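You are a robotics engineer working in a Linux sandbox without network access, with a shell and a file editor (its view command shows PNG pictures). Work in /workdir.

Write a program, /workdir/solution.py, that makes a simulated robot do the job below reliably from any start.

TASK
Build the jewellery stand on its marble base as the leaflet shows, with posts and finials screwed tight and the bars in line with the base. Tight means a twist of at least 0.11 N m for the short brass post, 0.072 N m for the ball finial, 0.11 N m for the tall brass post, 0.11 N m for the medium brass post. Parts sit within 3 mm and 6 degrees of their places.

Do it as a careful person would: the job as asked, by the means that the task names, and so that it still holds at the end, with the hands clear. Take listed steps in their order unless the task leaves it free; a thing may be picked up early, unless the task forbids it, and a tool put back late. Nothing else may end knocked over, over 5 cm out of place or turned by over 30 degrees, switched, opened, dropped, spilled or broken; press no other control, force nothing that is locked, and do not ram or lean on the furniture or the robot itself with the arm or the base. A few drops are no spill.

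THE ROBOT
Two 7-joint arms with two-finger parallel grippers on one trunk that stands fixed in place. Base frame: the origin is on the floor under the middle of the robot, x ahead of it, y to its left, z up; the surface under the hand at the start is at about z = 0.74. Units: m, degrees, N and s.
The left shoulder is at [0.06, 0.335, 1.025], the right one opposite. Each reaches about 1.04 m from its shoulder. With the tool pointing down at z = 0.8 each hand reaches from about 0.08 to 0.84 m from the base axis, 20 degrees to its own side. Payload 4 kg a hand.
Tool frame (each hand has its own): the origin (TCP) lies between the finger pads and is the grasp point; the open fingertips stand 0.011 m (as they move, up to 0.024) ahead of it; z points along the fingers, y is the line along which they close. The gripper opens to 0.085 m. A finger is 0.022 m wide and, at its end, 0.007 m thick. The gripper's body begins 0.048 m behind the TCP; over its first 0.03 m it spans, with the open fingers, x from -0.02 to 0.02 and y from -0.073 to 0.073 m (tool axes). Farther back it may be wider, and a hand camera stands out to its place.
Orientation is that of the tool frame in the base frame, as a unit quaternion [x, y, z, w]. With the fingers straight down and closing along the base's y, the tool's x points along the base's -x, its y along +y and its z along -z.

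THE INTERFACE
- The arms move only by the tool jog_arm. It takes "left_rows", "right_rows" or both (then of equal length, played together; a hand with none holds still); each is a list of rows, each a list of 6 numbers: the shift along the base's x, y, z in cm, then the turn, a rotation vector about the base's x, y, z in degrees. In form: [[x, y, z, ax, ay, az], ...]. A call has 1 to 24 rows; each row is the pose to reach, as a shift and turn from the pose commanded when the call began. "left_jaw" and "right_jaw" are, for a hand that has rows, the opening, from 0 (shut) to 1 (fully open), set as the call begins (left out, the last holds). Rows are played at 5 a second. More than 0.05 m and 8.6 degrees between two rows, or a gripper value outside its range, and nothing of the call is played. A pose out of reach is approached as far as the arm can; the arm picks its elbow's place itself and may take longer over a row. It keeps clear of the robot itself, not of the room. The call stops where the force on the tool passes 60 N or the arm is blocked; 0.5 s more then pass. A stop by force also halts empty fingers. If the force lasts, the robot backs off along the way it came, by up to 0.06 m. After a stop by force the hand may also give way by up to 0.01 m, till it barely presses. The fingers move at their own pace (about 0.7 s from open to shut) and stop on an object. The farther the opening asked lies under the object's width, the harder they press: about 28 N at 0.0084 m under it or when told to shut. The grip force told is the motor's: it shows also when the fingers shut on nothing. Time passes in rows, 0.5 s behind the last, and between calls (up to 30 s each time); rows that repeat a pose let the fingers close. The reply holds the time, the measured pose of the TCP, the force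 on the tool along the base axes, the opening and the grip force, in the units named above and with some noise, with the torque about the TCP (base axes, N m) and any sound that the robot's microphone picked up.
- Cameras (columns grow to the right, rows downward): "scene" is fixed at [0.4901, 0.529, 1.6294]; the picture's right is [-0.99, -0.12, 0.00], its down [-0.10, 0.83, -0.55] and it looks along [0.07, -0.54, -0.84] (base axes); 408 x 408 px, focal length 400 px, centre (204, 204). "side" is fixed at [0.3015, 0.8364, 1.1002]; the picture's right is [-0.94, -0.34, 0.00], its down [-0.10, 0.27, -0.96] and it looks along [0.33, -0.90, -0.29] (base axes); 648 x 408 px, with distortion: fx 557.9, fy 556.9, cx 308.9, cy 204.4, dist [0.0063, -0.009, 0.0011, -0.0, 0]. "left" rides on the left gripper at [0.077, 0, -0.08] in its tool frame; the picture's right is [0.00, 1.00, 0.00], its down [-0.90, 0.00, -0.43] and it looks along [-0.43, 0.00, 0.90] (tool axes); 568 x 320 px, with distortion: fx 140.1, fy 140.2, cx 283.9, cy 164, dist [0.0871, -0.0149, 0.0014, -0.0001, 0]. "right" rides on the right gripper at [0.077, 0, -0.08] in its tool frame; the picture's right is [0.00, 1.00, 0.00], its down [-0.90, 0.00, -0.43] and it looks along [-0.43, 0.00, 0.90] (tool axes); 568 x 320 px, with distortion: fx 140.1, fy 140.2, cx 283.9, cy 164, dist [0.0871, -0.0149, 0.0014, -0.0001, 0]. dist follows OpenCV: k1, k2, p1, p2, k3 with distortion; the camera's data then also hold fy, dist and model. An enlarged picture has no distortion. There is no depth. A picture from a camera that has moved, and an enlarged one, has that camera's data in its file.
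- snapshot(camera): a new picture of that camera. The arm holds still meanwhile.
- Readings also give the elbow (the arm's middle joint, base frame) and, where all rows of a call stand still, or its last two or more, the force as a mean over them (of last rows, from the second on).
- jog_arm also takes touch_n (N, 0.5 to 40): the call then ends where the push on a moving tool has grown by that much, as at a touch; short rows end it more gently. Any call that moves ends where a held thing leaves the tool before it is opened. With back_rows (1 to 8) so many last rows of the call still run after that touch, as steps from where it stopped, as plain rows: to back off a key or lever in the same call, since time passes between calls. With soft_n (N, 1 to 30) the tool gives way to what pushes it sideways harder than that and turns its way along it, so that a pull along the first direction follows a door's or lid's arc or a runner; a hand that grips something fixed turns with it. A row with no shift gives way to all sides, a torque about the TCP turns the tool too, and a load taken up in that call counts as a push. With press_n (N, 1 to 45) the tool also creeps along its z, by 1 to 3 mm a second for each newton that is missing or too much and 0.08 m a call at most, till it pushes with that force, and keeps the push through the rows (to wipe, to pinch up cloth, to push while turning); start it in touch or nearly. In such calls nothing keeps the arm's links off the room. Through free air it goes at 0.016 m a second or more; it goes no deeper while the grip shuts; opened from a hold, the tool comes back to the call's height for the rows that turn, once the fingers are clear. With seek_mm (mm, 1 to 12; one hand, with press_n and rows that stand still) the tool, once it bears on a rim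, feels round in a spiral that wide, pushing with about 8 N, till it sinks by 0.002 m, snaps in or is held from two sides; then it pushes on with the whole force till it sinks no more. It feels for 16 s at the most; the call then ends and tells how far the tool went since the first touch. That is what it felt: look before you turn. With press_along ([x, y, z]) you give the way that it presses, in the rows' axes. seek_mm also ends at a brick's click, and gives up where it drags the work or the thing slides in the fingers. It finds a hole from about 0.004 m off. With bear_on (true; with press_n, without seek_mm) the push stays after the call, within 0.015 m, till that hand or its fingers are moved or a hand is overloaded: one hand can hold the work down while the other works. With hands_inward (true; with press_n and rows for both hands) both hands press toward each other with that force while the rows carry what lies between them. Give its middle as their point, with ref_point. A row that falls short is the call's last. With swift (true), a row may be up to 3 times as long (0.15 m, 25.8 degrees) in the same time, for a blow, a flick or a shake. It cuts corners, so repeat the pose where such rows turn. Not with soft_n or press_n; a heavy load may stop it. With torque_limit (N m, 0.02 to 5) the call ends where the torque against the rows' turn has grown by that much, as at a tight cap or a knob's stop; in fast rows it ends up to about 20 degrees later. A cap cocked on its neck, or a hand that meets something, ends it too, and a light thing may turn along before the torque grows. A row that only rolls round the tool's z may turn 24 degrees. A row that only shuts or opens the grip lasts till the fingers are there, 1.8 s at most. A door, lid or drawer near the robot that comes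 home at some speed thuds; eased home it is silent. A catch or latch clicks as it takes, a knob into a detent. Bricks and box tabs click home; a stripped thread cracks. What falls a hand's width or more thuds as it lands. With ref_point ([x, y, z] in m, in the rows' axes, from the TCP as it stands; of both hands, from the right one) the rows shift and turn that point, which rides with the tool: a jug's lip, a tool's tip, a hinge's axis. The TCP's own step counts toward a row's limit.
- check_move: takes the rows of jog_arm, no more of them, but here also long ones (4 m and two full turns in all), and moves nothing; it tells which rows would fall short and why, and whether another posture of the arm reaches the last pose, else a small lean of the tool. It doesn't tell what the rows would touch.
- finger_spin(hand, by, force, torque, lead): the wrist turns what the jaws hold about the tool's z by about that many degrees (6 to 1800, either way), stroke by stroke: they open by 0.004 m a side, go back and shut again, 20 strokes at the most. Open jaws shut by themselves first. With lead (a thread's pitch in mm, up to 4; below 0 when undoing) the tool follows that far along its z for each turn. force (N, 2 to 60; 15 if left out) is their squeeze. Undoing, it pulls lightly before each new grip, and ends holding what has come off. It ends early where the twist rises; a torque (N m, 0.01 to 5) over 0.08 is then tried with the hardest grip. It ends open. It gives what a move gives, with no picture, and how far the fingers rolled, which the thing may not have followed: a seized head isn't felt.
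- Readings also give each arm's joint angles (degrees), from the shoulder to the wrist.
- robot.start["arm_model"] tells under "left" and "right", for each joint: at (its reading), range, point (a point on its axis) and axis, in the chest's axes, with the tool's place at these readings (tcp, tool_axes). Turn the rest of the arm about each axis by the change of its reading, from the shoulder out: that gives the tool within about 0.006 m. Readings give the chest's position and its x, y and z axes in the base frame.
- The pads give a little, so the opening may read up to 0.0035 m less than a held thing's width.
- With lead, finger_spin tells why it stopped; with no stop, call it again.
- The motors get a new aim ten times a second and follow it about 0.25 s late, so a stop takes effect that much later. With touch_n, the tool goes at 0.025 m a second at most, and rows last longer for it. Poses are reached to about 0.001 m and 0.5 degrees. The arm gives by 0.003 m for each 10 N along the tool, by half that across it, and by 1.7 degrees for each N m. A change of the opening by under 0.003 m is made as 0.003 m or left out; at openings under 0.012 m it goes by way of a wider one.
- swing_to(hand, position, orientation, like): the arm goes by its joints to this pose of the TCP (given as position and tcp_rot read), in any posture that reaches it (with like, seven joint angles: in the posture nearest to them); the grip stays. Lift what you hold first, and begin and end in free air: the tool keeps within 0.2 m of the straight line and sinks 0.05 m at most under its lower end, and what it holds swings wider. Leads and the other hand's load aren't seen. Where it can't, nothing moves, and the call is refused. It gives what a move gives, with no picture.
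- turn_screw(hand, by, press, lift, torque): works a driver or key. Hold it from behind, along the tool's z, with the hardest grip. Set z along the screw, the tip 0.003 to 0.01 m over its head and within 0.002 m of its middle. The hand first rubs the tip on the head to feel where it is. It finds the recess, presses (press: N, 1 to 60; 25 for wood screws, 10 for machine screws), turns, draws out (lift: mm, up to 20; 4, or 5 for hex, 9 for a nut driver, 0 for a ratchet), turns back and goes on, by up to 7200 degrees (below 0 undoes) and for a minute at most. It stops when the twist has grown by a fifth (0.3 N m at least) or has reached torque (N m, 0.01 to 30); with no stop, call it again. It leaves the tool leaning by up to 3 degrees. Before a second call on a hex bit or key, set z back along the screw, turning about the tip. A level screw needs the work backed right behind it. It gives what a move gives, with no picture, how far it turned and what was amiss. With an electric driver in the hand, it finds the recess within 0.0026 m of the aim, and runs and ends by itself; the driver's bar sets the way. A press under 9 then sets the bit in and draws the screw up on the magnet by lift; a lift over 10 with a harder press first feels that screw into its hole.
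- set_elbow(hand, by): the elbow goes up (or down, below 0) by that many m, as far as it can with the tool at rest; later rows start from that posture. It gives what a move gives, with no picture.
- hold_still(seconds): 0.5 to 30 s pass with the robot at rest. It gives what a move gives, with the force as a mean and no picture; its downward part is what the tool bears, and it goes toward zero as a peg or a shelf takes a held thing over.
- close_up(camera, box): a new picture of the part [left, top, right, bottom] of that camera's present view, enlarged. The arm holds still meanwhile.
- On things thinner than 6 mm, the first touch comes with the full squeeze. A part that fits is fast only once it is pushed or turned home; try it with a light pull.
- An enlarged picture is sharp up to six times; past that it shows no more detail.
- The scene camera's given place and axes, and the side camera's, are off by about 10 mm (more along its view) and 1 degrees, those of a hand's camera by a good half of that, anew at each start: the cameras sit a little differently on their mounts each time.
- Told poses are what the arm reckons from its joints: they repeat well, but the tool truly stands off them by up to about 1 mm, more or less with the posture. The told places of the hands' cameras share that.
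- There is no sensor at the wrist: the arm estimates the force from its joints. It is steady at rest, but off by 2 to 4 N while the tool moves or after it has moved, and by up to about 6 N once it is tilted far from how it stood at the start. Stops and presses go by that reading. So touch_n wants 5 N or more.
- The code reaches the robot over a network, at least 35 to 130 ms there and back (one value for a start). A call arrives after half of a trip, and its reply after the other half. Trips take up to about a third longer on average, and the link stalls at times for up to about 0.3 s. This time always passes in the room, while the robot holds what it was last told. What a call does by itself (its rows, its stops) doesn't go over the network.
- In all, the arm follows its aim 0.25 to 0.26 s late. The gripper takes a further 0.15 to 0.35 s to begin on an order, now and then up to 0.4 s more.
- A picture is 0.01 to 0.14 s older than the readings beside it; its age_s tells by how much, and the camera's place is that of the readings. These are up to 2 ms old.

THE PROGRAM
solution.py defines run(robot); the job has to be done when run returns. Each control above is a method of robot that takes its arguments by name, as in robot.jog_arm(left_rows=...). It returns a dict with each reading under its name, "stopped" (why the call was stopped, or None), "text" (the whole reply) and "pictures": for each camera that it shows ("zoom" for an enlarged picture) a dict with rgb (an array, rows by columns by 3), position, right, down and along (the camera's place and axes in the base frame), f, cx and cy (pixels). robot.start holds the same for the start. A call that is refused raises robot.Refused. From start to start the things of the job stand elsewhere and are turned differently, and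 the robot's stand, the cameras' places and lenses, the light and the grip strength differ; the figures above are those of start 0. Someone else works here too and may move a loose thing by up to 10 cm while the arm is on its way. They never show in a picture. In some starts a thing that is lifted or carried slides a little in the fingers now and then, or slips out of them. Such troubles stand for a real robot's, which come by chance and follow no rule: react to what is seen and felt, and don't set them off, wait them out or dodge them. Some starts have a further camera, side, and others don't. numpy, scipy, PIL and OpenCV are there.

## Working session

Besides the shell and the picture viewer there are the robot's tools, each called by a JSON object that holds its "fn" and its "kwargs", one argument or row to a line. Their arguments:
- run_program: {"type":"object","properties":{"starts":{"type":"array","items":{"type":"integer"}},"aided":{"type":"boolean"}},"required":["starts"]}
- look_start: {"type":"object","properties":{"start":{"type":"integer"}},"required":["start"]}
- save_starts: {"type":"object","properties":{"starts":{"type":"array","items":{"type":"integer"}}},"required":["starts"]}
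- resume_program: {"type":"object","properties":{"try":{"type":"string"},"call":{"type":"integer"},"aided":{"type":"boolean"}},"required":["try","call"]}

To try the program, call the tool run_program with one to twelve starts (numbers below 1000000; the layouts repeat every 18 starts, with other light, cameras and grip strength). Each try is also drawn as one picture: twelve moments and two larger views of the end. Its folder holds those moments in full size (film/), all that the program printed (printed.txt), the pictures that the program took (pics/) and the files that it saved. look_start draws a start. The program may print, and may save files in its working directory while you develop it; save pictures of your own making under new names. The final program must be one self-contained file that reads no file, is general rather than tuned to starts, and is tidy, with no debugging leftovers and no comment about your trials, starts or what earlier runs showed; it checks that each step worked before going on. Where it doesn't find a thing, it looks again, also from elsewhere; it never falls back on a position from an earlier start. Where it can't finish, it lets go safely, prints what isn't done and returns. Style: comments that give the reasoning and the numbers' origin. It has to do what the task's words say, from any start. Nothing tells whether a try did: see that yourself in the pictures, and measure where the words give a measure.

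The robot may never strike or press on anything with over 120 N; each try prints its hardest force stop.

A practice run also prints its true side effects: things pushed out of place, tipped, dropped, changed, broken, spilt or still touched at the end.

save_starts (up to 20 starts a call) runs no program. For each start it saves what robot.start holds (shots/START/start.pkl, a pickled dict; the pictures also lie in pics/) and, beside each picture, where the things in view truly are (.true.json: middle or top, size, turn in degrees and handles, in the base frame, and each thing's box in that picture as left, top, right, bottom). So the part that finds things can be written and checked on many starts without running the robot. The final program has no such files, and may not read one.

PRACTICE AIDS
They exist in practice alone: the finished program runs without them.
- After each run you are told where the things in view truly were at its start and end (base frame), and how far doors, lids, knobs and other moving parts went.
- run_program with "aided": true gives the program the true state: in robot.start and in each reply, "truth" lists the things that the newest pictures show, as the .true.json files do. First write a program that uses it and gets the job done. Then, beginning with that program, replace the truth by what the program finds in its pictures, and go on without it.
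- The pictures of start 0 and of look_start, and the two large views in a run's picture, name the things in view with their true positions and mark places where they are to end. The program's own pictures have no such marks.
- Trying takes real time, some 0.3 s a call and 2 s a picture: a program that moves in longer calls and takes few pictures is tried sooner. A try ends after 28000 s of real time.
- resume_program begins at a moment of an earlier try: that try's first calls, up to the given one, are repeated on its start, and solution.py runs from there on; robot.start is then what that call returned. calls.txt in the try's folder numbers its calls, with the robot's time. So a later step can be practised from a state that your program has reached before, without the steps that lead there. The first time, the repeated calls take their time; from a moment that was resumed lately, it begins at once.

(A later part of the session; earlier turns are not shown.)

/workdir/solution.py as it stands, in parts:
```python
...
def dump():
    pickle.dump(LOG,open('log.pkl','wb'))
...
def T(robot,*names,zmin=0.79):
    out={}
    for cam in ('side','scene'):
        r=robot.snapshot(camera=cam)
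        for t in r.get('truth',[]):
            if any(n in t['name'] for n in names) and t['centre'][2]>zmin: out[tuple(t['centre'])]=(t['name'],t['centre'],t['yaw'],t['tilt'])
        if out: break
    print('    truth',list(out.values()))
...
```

```bash
cd /workdir && python3 -c "
import pickle,numpy as np
np.set_printoptions(precision=4,suppress=True,linewidth=200)
s=pickle.load(open('shots/0/start.pkl','rb'))
print(s.keys())
for side in ('left','right'):
    m=s['arm_model'][side]
    for k,v in m.items(): print(side,k,np.array(v).round(3).tolist())
print(s['text'][:1500])
for i in range(18):
    s=pickle.load(open(f'shots/{i}/start.pkl','rb'))
    print(i,s['left_position'],s['left_joint angles'],s['right_position'],s['right_joint angles'],s['chest position'])
"; cat runs/010_start0/printed.txt | cut -c1-220 | head -50; cat dev/e12.py
```

```text
dict_keys(['stopped', 'text', 't', 'left_position', 'left_tcp_rot', 'left_force', 'left_moment', 'left_grip_width', 'left_finger_force', 'left_joint angles', 'left_elbow', 'right_position', 'right_tcp_rot', 'right_force', 'right_moment', 'right_grip_width', 'right_finger_force', 'right_joint angles', 'right_elbow', 'chest position', 'chest axes', 'pictures', 'arm_model'])
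left at [3.58, 10.33, -20.28, 87.96, 3.62, 82.26, 155.79]
left range [[-175.0, 175.0], [-126.0, 126.0], [-175.0, 175.0], [2.0, 145.0], [-175.0, 175.0], [-117.0, 117.0], [-175.0, 175.0]]
left point [[0.06, 0.33, -0.128], [0.06, 0.335, 0.0], [0.098, 0.339, 0.207], [0.134, 0.331, 0.414], [0.32, 0.241, 0.387], [0.416, 0.198, 0.373], [0.416, 0.198, 0.205]]
left axis [[0.0, 0.0, -1.0], [0.062, 0.998, 0.0], [0.179, -0.011, 0.984], [0.399, 0.915, -0.062], [0.905, -0.404, -0.133], [0.407, 0.913, 0.0], [0.002, -0.0, -1.0]]
medium t 183.4 p [0.7017 0.3511 0.8275] rot [ -0.2 -14.9  -0.1] w 0.016 ff 28.0 F [-0.2  2.   1.5] M [-0.24, 0.15, -0.23] j7 157.4 stop None
    truth [('medium brass post', [0.612, -0.098, 0.876], -105.0, 0)]
over t 190.8 p [ 0.6125 -0.0961  0.8637] rot [ -2.1 -14.8 -15.1] w 0.016 ff 28.5 F [ 0.8  1.8 -0.5] M [-0.27, 0.31, -0.17] j7 134.1 stop None
down t 192.3 p [ 0.6128 -0.0962  0.8556] rot [ -2.  -14.9 -15.1] w 0.016 ff 27.2 F [-0.3  1.9  1.5] M [-0.13, -0.01, -0.16] j7 133.8 stop stopped in row 1 (left hand): the force on the tool changed by as much as was aske
    truth [('medium brass post', [0.612, -0.097, 0.831], -105.0, 0)]
    truth [('medium brass post', [0.612, -0.097, 0.831], -105.0, 0)]
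turned t 210.7 p [ 0.6124 -0.0966  0.8658] rot [ 0.5 -0.4 59.9] w 0.0156 ff 27.6 F [ 0.4 -0.2  0.6] M [0.32, -0.01, -0.05] j7 -112.4 stop None
    truth [('medium brass post', [0.612, -0.097, 0.83], -44.0, 0)]
back t 217.7 p [ 0.6128 -0.0968  0.8658] rot [0.1 0.2 0.1] w 0.0256 ff 0.1 F [ 1.8 -1.5 -0.7] M [0.21, 0.21, 0.05] j7 125.3 stop None
turned t 223.8 p [ 0.6123 -0.0965  0.8649] rot [ 0.   0.  59.7] w 0.016 ff 28.4 F [ 0.2 -0.1 -0.7] M [0.08, 0.13, 0.06] j7 -110.7 stop None
    truth [('medium brass post', [0.612, -0.097, 0.829], 16.0, 0)]
back t 230.7 p [ 0.6128 -0.0961  0.8661] rot [ 0.   0.1 -0.1] w 0.026 ff 0.1 F [-0.1 -0.6 -0.4] M [0.08, -0.1, 0.07] j7 127.5 stop None
turned t 236.8 p [ 0.6125 -0.0965  0.8648] rot [ 0.   0.  59.5] w 0.016 ff 27.9 F [-1.1 -3.  -1. ] M [0.14, 0.28, -0.11] j7 -111.6 stop None
    truth [('medium brass post', [0.612, -0.097, 0.828], 75.0, 0)]
back t 243.5 p [ 0.6123 -0.0965  0.8642] rot [-0.1  0.2  0. ] w 0.0256 ff 0.0 F [ 1.1 -0.6 -0.2] M [0.02, 0.1, 0.05] j7 125.0 stop None
turned t 249.6 p [ 0.6131 -0.0952  0.8642] rot [-0.2  0.  59.8] w 0.0156 ff 27.3 F [3.9 1.2 0.6] M [0.01, 0.27, 0.11] j7 -110.2 stop None
    truth [('medium brass post', [0.612, -0.097, 0.828], -111.0, 0)]
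tall t 265.1 p [0.702  0.2306 0.8719] rot [ 0.  0. 90.] w 0.016 ff 27.9 F [0.4 0.3 0.4] M [-0.18, 0.2, 0.12] j7 74.8 stop None
down t 275.5 p [0.6128 0.0113 0.8999] rot [  0.    0.  -50.1] w 0.016 ff 27.8 F [0.1 0.3 0.9] M [0.05, 0.08, -0.05] j7 -150.7 stop stopped in row 1 (left hand): the force on the tool changed by as much as was asked; the 
    truth [('tall brass post', [0.612, 0.01, 0.848], 130.0, 0)]
turned t 282.0 p [0.6125 0.0108 0.8988] rot [0.1 0.2 9.6] w 0.016 ff 27.8 F [ 0.8  0.3 -2.7] M [-0.24, 0.18, -0.07] j7 117.5 stop None
    truth [('tall brass post', [0.612, 0.01, 0.848], -169.0, 0)]
back t 289.3 p [0.613  0.0105 0.8988] rot [  0.    0.  -49.9] w 0.026 ff 0.0 F [ 0.1  1.5 -0.5] M [-0.14, 0.19, -0.02] j7 -135.6 stop None
turned t 295.7 p [0.6131 0.0105 0.8976] rot [ 0.1 -0.2  9.8] w 0.016 ff 28.1 F [ 2.   1.1 -0.4] M [0.01, -0.17, -0.13] j7 117.5 stop None
    truth [('tall brass post', [0.612, 0.01, 0.847], -110.0, 0)]
back t 302.9 p [0.6125 0.0106 0.8977] rot [ -0.1   0.2 -50.1] w 0.026 ff 0.0 F [0.2 0.4 0.1] M [0.07, 0.05, -0.07] j7 -137.7 stop None
turned t 310.1 p [0.6126 0.0108 0.8966] rot [-0.1  0.2  9.8] w 0.0156 ff 27.9 F [0.2 1.5 0.6] M [-0.28, 0.04, -0.03] j7 117.8 stop None
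    truth [('tall brass post', [0.612, 0.01, 0.846], -50.0, 0)]
back t 318.1 p [0.6127 0.0107 0.8973] rot [  0.    0.1 -50.1] w 0.026 ff 0.1 F [0.8 2.  1.2] M [-0.34, 0.18, -0.02] j7 -137.7 stop None
turned t 324.5 p [0.6126 0.0108 0.8974] rot [-0.1 -0.3  9.9] w 0.016 ff 27.2 F [-1.   1.2  1.4] M [-0.09, -0.1, -0.04] j7 116.5 stop None
    truth [('tall brass post', [0.612, 0.01, 0.845], 124.0, 0)]
bar t 335.3 p [ 0.6019 -0.2705  0.7772] rot [ -0.   -0.  -90.1] w 0.018 ff 27.9 F [-0.5 -1.8  1. ] M [0.17, -0.05, -0.05] j7 103.0 stop None
over t 342.3 p [0.6115 0.1177 0.8831] rot [  0.1  -0.1 -90.3] w 0.018 ff 27.5 F [-0.3 -0.4 -0.8] M [0.06, 0.04, 0.02] j7 54.4 stop None
    truth [('walnut bar', [0.611, 0.118, 0.866], -90.0, 0)]
down t 344.4 p [0.612  0.1168 0.856 ] rot [  0.    0.  -89.8] w 0.018 ff 28.3 F [-0.2 -0.6  1. ] M [0.05, -0.08, 0.09] j7 56.1 stop stopped in row 1 (right hand): the force on the tool changed by as much as was asked; th
    truth [('walnut bar', [0.612, 0.118, 0.84], -90.0, 0)]
bar t 355.9 p [ 0.5552 -0.2707  0.7775] rot [  0.1  -0.3 -89.7] w 0.018 ff 27.9 F [0.5 0.1 1. ] M [0.14, -0.04, -0.07] j7 103.1 stop None
over t 361.8 p [0.6128 0.0117 0.9516] rot [ -0.3  -0.5 -90.3] w 0.018 ff 28.2 F [-0.3 -1.9 -0.9] M [0.23, 0.01, -0.09] j7 66.1 stop None
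    truth [('walnut bar', [0.613, 0.012, 0.935], -90.0, 0), ('walnut bar', [0.612, 0.118, 0.84], -90.0, 0)]
down t 363.5 p [0.6127 0.0101 0.9264] rot [  0.1  -0.1 -89.8] w 0.018 ff 27.9 F [-0.1 -1.9  3.8] M [0.1, 0.03, 0.06] j7 67.5 stop None
    truth [('walnut bar', [0.613, 0.011, 0.91], -90.0, 0), ('walnut bar', [0.612, 0.118, 0.84], -90.0, 0)]
bar t 373.3 p [ 0.5078 -0.2694  0.7768] rot [  0.1   0.1 -90.2] w 0.018 ff 27.7 F [-0.4  0.   0.6] M [-0.05, -0.18, -0.14] j7 104.4 stop None
over t 380.0 p [ 0.6134 -0.097   0.9161] rot [ -0.1  -0.1 -90.4] w 0.018 ff 28.1 F [-0.5 -0.1  0.8] M [0.0, -0.17, -0.1] j7 78.6 stop None
    truth [('walnut bar', [0.613, -0.098, 0.9], -90.0, 0), ('walnut bar', [0.613, 0.011, 0.91], -90.0, 0), ('walnut bar', [0.612, 0.118, 0.84], -90.0, 0)]
down t 381.8 p [ 0.6132 -0.0969  0.8905] rot [  0.    0.  -89.8] w 0.018 ff 27.7 F [-0.3 -0.1  2.7] M [-0.02, 0.06, -0.03] j7 80.1 stop None
    truth [('walnut bar', [0.613, -0.097, 0.875], -90.0, 0), ('walnut bar', [0.613, 0.011, 0.91], -90.0, 0), ('walnut bar', [0.612, 0.118, 0.84], -90.0, 0)]
CHECKPOINT 389.9
finial t 396.3 p [0.6176 0.2905 0.7767] rot [ 0.5  0.  89.8] w 0.0212 ff 27.7 F [0.4 1.7 1.9] M [0.06, 0.26, -0.14] j7 55.9 stop None
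down 0.875404972527466 t 402.0 p [0.6135 0.1162 0.9015] rot [-0.9 -0.4 89.9] w 0.0152 ff 9.7 F [-0.8  0.   1.3] M [-0.09, 0.09, 0.01] j7 46.2 stop stopped in row 1 (left hand): the force on the tool changed by as much as
    truth [('ball finial', [0.612, 0.117, 0.932], -112.0, 0)]
def run(robot):
    L,R=arms(robot)
    S=[np.array([0.6126,0.0106+d]) for d in (0.1076,0,-0.1076)]
    s=S[0]; z=L.p[2]
    L.move([*s,z],rz(220)@DOWN); L.jog([[0]*6],jaw=0.0); roll(L,-40); L.jog([[0]*6],jaw=0.025)
    for tq in (0.11,0.13,0.15,0.17,0.19,0.22,0.26):
        L.move([*s,z],rz(220)@DOWN); t=L.r['t']
        r=L.take(robot.finger_spin(hand='left',by=40,lead=1.0,torque=tq)); print(tq,round(r['t']-t,1),round(yawof(L)),extra(r),[k for k in r if not k.startswith(('left','right','chest'))])
    T(robot,'short')
    L.move([*s,0.95],rz(150)@DOWN)
    r=robot.check_move(left_rows=[[0,0,2,0,0,0],[10,-30,0,0,0,0]]); print(r.keys(),r['text'])
    r=robot.check_move(left_rows=[[0,0,2,0,0,0],[0,10,0,0,0,30]]); print(r['stopped'],r['text'])
    r=robot.check_move(left_rows=[[0,0,0,0,0,100],[0,0,0,0,0,170],[0,0,0,0,0,260]]); print(r['stopped'],r['text'])
    c=np.array([0.7023,0.351]); z=0.745+0.095-0.026+tip(0.016)
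    L.move([*c,0.95],rz(90)@DOWN,jaw=0.03); L.move([*c,z],step=0.02); L.jog([[0]*6],jaw=0.0)
    L.move([*c,0.92]); L.move([0.53,0.3,0.92]); L.move([0.53,0.01,0.92]); s=S[1]; zs=z+0.025
    for off in ((0.003,0),(0,0.003),(0.002,0),(0,0.002),(-0.002,0),(0,-0.002),(0.0013,0),(0,0)):
        q=s+off
        L.move([*q,zs+0.03],rz(130)@DOWN); L.move([*q,zs+0.012]); L.move([*q,zs-0.002],touch_n=6); print(off,'stop at',((L.p-[*s,zs])*1000).round(1),L.f,L.w); T(robot,'medium')
        L.move(L.p+[0,0,0.005],touch_n=6); print('   pull',((L.p-[*s,zs])*1000).round(1),L.f,extra(L.r)); T(robot,'medium')
        if L.r['stopped']: break
    roll(L,-60); L.say('turned')
    L.move(L.p+[0,0,0.005],touch_n=6); print('   pull',((L.p-[*s,zs])*1000).round(1),L.f,extra(L.r)); T(robot,'medium')
    L.jog([[0]*6],jaw=0.03); L.move([*s,0.95]); L.move([0.5,0.3,0.95],rz(90)@DOWN)
    # tracked commands
    r=robot.jog_arm(left_rows=[[0,0,1,0,0,0]]); L.take(robot.hold_still(seconds=1.0)); cmd=L.p.copy(); R0=L.R.copy()
    for rep in range(2):
      for d in ((8,0,0),(0,0,-3),(0,0,-2),(0,0,-1),(0,0,6),(0,-8,0),(0,0,-3),(0.1,0,-2),(0,-0.1,-1),(-0.1,0.1,6),(-8,8,0)):
        n=int(np.ceil(np.linalg.norm(d)/4)); L.jog([np.r_[d,0,0,0]*(k+1)/n for k in range(n)]); cmd+=np.array(d)/100
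        a=L.p-cmd; L.take(robot.hold_still(seconds=0.5))
        print(d,(a*1000).round(1),((L.p-cmd)*1000).round(1),Rot.from_matrix(L.R@R0.T).as_rotvec(degrees=True).round(1))
    print(L.r['text'])Traceback (most recent call last):
  File "<string>", line 8, in <module>
    for k,v in m.items(): print(side,k,np.array(v).round(3).tolist())
                                       ~~~~~~~~~~~~~~~~~^^^
numpy._core._exceptions._UFuncOutputCastingError: Cannot cast ufunc 'multiply' output from dtype('float64') to dtype('bool') with casting rule 'same_kind'
```

```bash
cd /workdir && python3 -c "
import pickle,numpy as np
np.set_printoptions(precision=4,suppress=True,linewidth=200)
s=pickle.load(open('shots/0/start.pkl','rb'))
for side in ('left','right'):
    m=s['arm_model'][side]
    for k,v in m.items(): print(side,k,v)
for i in range(18):
    s=pickle.load(open(f'shots/{i}/start.pkl','rb'))
    print(i,s['left_position'],s['left_tcp_rot'],s['left_joint angles'][6],s['right_position'],s['right_tcp_rot'],s['right_joint angles'][6],s['chest position'],list(s['pictures']))
"; cut -c1-600 runs/016_start0/printed.txt | sed -n 9,22p
```

```text
left at [3.58, 10.33, -20.28, 87.96, 3.62, 82.26, 155.79]
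left range [[-175.0, 175.0], [-126.0, 126.0], [-175.0, 175.0], [2.0, 145.0], [-175.0, 175.0], [-117.0, 117.0], [-175.0, 175.0]]
left point [[0.06, 0.33, -0.1284], [0.0603, 0.3354, 0.0], [0.0984, 0.3394, 0.207], [0.1335, 0.3312, 0.4143], [0.3196, 0.2412, 0.387], [0.4155, 0.1983, 0.3729], [0.4156, 0.1981, 0.2054]]
left axis [[0.0, 0.0, -1.0], [0.0624, 0.9981, 0.0], [0.179, -0.0112, 0.9838], [0.3988, 0.9149, -0.0622], [0.9052, -0.4036, -0.1332], [0.4073, 0.9133, 0.0004], [0.0015, -0.0003, -1.0]]
left slides [False, False, False, False, False, False, False]
left tcp [0.4159, 0.1981, 0.0634]
left tool_axes [[-1.0, -0.0031, -0.0015], [-0.0031, 1.0, -0.0003], [0.0015, -0.0003, -1.0]]
right at [-17.17, 31.31, -55.37, 80.61, 25.64, 81.23, 141.96]
right range [[-175.0, 175.0], [-126.0, 126.0], [-175.0, 175.0], [2.0, 145.0], [-175.0, 175.0], [-117.0, 117.0], [-175.0, 175.0]]
right point [[0.06, -0.33, -0.1284], [0.0584, -0.3351, 0.0], [0.161, -0.3735, 0.1797], [0.2622, -0.401, 0.3622], [0.4212, -0.2692, 0.3333], [0.5036, -0.2045, 0.3172], [0.5035, -0.2044, 0.1497]]
right axis [[0.0, 0.0, 1.0], [0.2952, 0.9554, 0.0], [-0.4965, 0.1534, -0.8544], [-0.504, 0.7505, 0.4276], [-0.7783, -0.6092, 0.1519], [-0.6164, 0.7874, -0.0002], [-0.0005, -0.0002, 1.0]]
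right slides [False, False, False, False, False, False, False]
right tcp [0.5036, -0.2044, 0.0077]
right tool_axes [[-1.0, -0.0002, -0.0005], [-0.0002, 1.0, 0.0002], [0.0005, 0.0002, -1.0]]
0 [0.4158, 0.1982, 1.0881] [-0.002, 1.0, 0.0, 0.001] 155.8 [0.5036, -0.2041, 1.0326] [0.0, 1.0, 0.0, 0.0] 142.0 [0.0001, -0.0, 1.0248] ['scene', 'right', 'left', 'side']
1 [0.4267, 0.171, 1.0783] [0.0, 1.0, 0.0, 0.0] 150.4 [0.5189, -0.1602, 0.9881] [-0.001, 1.0, 0.0, 0.0] 140.9 [0.0, 0.0, 1.0248] ['scene', 'right', 'left', 'side']
2 [0.4164, 0.1954, 1.0732] [0.0, 1.0, 0.0, 0.0] 152.2 [0.4997, -0.2141, 1.005] [-0.001, 1.0, 0.0, 0.0] 140.7 [-0.0, -0.0001, 1.0247] ['scene', 'right', 'left', 'side']
3 [0.4764, 0.2632, 1.0609] [-0.001, 1.0, 0.001, 0.0] 150.5 [0.5019, -0.209, 1.0432] [0.0, 1.0, 0.001, 0.001] 144.7 [-0.0, 0.0001, 1.0247] ['scene', 'right', 'left', 'side']
4 [0.4443, 0.119, 1.068] [-0.001, 1.0, 0.0, 0.0] 139.8 [0.5007, -0.2109, 1.0326] [-0.001, 1.0, 0.0, 0.0] 143.1 [-0.0, 0.0001, 1.0248] ['scene', 'right', 'left', 'side']
5 [0.5133, 0.1797, 1.0377] [0.0, 1.0, 0.0, 0.002] 145.4 [0.5024, -0.2077, 1.0444] [0.0, 1.0, 0.0, 0.001] 144.5 [0.0002, -0.0, 1.0247] ['scene', 'right', 'left', 'side']
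6 [0.4493, 0.098, 1.0571] [0.0, 1.0, -0.001, 0.0] 141.4 [0.4509, -0.3026, 1.0892] [-0.002, 1.0, 0.0, 0.001] 144.9 [0.0001, 0.0002, 1.0247] ['scene', 'right', 'left', 'side']
7 [0.4285, 0.1659, 1.0726] [-0.001, 1.0, -0.001, 0.0] 149.3 [0.507, -0.196, 1.0541] [-0.001, 1.0, 0.0, 0.001] 142.3 [-0.0, -0.0, 1.0248] ['scene', 'right', 'left', 'side']
8 [0.5037, 0.2041, 1.0194] [0.0, 1.0, 0.0, 0.0] 133.8 [0.5185, -0.1624, 1.0245] [0.0, 1.0, 0.0, 0.0] 141.3 [-0.0002, 0.0001, 1.0247] ['scene', 'right', 'left', 'side']
9 [0.5092, 0.29, 1.0383] [0.0, 1.0, 0.0, 0.0] 143.2 [0.508, -0.1939, 1.0362] [0.001, 1.0, 0.0, 0.0] 143.1 [0.0001, -0.0001, 1.0249] ['scene', 'right', 'left', 'side']
10 [0.438, 0.1405, 1.0759] [0.0, 1.0, 0.0, 0.0] 140.7 [0.3608, -0.693, 1.0122] [0.001, 1.0, 0.0, -0.001] -132.1 [-0.0001, 0.0001, 1.0247] ['scene', 'right', 'left', 'side']
11 [0.4509, 0.3028, 1.0904] [0.0, 1.0, -0.001, -0.001] 169.2 [0.5276, -0.1309, 1.0307] [-0.001, 1.0, 0.001, 0.0] 141.5 [-0.0002, -0.0001, 1.0249] ['scene', 'right', 'left', 'side']
12 [0.4771, 0.2596, 1.075] [0.001, 1.0, 0.001, 0.0] 150.9 [0.5065, -0.1951, 1.051] [0.001, 1.0, 0.0, 0.0] 144.2 [0.0, -0.0001, 1.0249] ['scene', 'right', 'left', 'side']
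13 [0.4882, 0.2387, 1.0645] [-0.001, 1.0, 0.0, 0.0] 158.7 [0.4151, -0.1977, 1.0824] [-0.001, 1.0, 0.0, 0.0] 137.7 [0.0, -0.0001, 1.0248] ['scene', 'right', 'left', 'side']
14 [0.5068, 0.2831, 1.0226] [-0.001, 1.0, -0.001, -0.001] 138.8 [0.5048, -0.2009, 1.0535] [0.0, 1.0, 0.0, 0.0] 145.5 [-0.0, 0.0, 1.0247] ['scene', 'right', 'left', 'side']
15 [0.5203, 0.1569, 1.0067] [0.0, 1.0, 0.0, 0.0] 148.2 [0.4785, -0.2577, 1.0353] [0.0, 1.0, 0.0, 0.001] 136.2 [0.0002, 0.0002, 1.0248] ['scene', 'right', 'left', 'side']
16 [0.4566, 0.2947, 1.0735] [-0.001, 1.0, 0.0, 0.0] 129.5 [0.4396, -0.1345, 1.0738] [0.0, 1.0, 0.0, 0.0] 141.2 [0.0001, -0.0, 1.0247] ['scene', 'right', 'left', 'side']
17 [0.4849, 0.2447, 1.0343] [0.0, 1.0, 0.0, 0.0] 155.3 [0.5324, -0.1085, 1.0036] [0.0, 1.0, 0.0, -0.001] 141.0 [0.0001, -0.0001, 1.0248] ['scene', 'right', 'left', 'side']
dict_keys(['stopped', 'text', 'left hand would fall short', 'truth', 'pictures']) left hand would fall short: row 2 (row 2: joint 4 at its end (1 is at the shoulder); short by 0.169 m and 0.0 degrees; no clear posture reaches the last pose from here)
None every row is in reach
None left hand would fall short: row 3 (row 3: joint 6, 7 at its end (1 is at the shoulder); short by 0.001 m and 37.0 degrees; another posture of the arm reaches the last pose)
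(0.003, 0) stop at [ 3.6 -0.2  6.6] [-0.8  1.6  0.4] 0.016
    truth [('medium brass post', [0.615, 0.01, 0.835], -51.0, 1)]
   pull [ 3.5 -0.1 11.9] [ 0.   0.9 -1.7] 
    truth [('medium brass post', [0.615, 0.01, 0.84], -51.0, 1)]
(0, 0.003) stop at [0.5 2.6 6.8] [-0.5  2.3  1.3] 0.016
    truth [('medium brass post', [0.612, 0.013, 0.835], -50.0, 2)]
   pull [ 0.5  2.7 11.8] [ 0.7  2.6 -0.8] 
    truth [('medium brass post', [0.612, 0.013, 0.84], -50.0, 2)]
(0.002, 0) stop at [ 1.7 -0.5 -0.2] [0.  1.3 3. ] 0.016
    truth [('medium brass post', [0.613, 0.01, 0.828], -50.0, 2)]
   pull [ 1.9 -0.3  2.9] [ 1.1  0.6 -0.5] 
```

```bash
mkdir -p /workdir/src && cd /workdir && cat > src/p0_head.py <<'EOF'
"""Builds the jewellery stand with two arms and their hand cameras."""
from itertools import product

import cv2
import numpy as np
from scipy import ndimage
from scipy.optimize import least_squares
from scipy.spatial.transform import Rotation

MM = 0.001
UP = np.array([0.0, 0.0, 1.0])
DOWN = np.diag([-1.0, 1.0, -1.0])  # the tool's axes with the fingers straight down
TABLE = 0.74


class Trouble(Exception):
    """A step did not work; the message says what was seen or felt."""


def turned(axes, degrees):
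    return Rotation.from_euler(axes, degrees, degrees=True).as_matrix()


def unit(vectors):
    return vectors / np.linalg.norm(vectors, axis=-1, keepdims=True)


def azimuth(vectors):
    return np.degrees(np.arctan2(vectors[..., 1], vectors[..., 0]))


def wrapped(degrees, period=360):
    return (degrees + period / 2) % period - period / 2


EOF
cat > dev/d1.py <<'EOF'
import pickle
np.set_printoptions(precision=4,suppress=True,linewidth=200)
def frames(poses): return turned("ZYX", np.asarray(poses)[..., 3:]) @ DOWN
LOG=[]
class H:
    def __init__(s,robot,side):
        s.robot,s.side=robot,side; s.sign=1 if side=='left' else -1; s.sh=np.array([.06,.335*s.sign,1.025]); s.read(robot.start)
        p=robot.start['pictures'][side]; s.pic0=p
        s.Rm=s.R.T@np.array([p['right'],p['down'],p['along']]).T; s.pm=s.R.T@(np.array(p['position'])-s.p)
    def read(s,r):
        s.r=r; s.p=np.array(r[s.side+'_position']); s.R=Rotation.from_quat(r[s.side+'_tcp_rot']).as_matrix()
        a=Rotation.from_matrix(s.R@DOWN).as_euler('ZYX',degrees=True); g=azimuth(s.p-s.sh)+180-s.sign*r[s.side+'_joint angles'][6]
        a[0]=g+wrapped(a[0]-g); s.pose=np.r_[s.p,a]
    def go(s,pose):
        pose=np.array(pose,float)
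        while True:
            d=pose-s.pose; n=int(np.ceil(max(np.linalg.norm(d[:3])/.045,np.abs(d[3:]).sum()/8.2,1)))
            P=s.pose+d*np.arange(1,n+1)[:,None]/n; P=np.vstack([P,P[-1:]])[:24]
            rows=np.c_[(P[:,:3]-s.p)*100,Rotation.from_matrix(frames(P)@s.R.T).as_rotvec(degrees=True)]
            s.read(s.robot.jog_arm(**{s.side+'_rows':rows.tolist()}))
            if s.r['stopped']: print('STOP',s.r['stopped']); break
            if n<=24: break
        e=s.pose-pose
        if np.abs(e[:3]).max()>.003 or np.abs(e[3:]).max()>1.5: print('short',s.side,pose,e)
    def zoom(s,point,k,tag):
        p=s.pic0; q=s.Rm.T@(s.R.T@(np.array(point)-s.p)-s.pm); x=q[:2]/q[2]; r2=x@x; k1,k2=p['dist'][:2]; x=x*(1+k1*r2+k2*r2*r2)
        hw,hh=284/k,160/k
        u=np.clip(p['cx']+p['f']*x[0],hw,568-hw); v=np.clip(p['cy']+p['f']*x[1],hh,320-hh)
        r=s.robot.close_up(camera=s.side,box=[float(u-hw),float(v-hh),float(u+hw),float(v+hh)])
        LOG.append(dict(pic=r['pictures']['zoom'],p=s.p,R=s.R,side=s.side,truth=r.get('truth'),tag=tag,w=r[s.side+'_grip_width']))
def run(robot):
    L,R=H(robot,'left'),H(robot,'right')
    print({k:v for k,v in L.pic0.items() if k!='rgb'}, L.pose,R.pose)
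    for h in (L,R): h.go([.38,.48*h.sign,1.02,180,0,0])
    for h in (L,R):
        for x,y in ((.60,.48),(.60,.28),(.60,.08),(.47,.08),(.47,.28),(.47,.48)):
            y*=h.sign
            h.go([x,y,.99,180,0,0]); h.zoom([x+.05,y,.74],2,'survey')
        if h is L:
            c=np.array([t['centre'] for e in LOG for t in e['truth'] if 'collar' in t['name']]); c=np.unique(c.round(2),axis=0).mean(0)
            m=np.array([c[0]+.036,c[1]-.28,.76]); print(m)
        for tw,z,tilt in ((60,.90,0),(120,.86,0),(180,.93,0),(180,.87,-20),(240,.88,0),(300,.86,0),(300,.91,15)):
            aim=m+[-.0,.04*h.sign,0]; yaw=azimuth(aim-h.sh)+tw; F=frames([0,0,0,yaw,tilt,0])
            d=F@[-.3,0,1]; cam=aim-d*((z+.08-.76)/-d[2]); p=cam-F@h.pm
            h.go([*p,yaw,tilt,0]); h.zoom(aim,2.5,'calib')
        h.go([*h.p[:2],.99,*h.pose[3:]]); h.go([.38,.48*h.sign,1.02,180,0,0])
    LOG.append(dict(tag='start',start={k:v for k,v in robot.start.items()}))
    pickle.dump(LOG,open('log.pkl','wb')); print('t',R.r['t'])
EOF
cat src/p0_head.py dev/d1.py > solution.py
```

```text
(no output)
```

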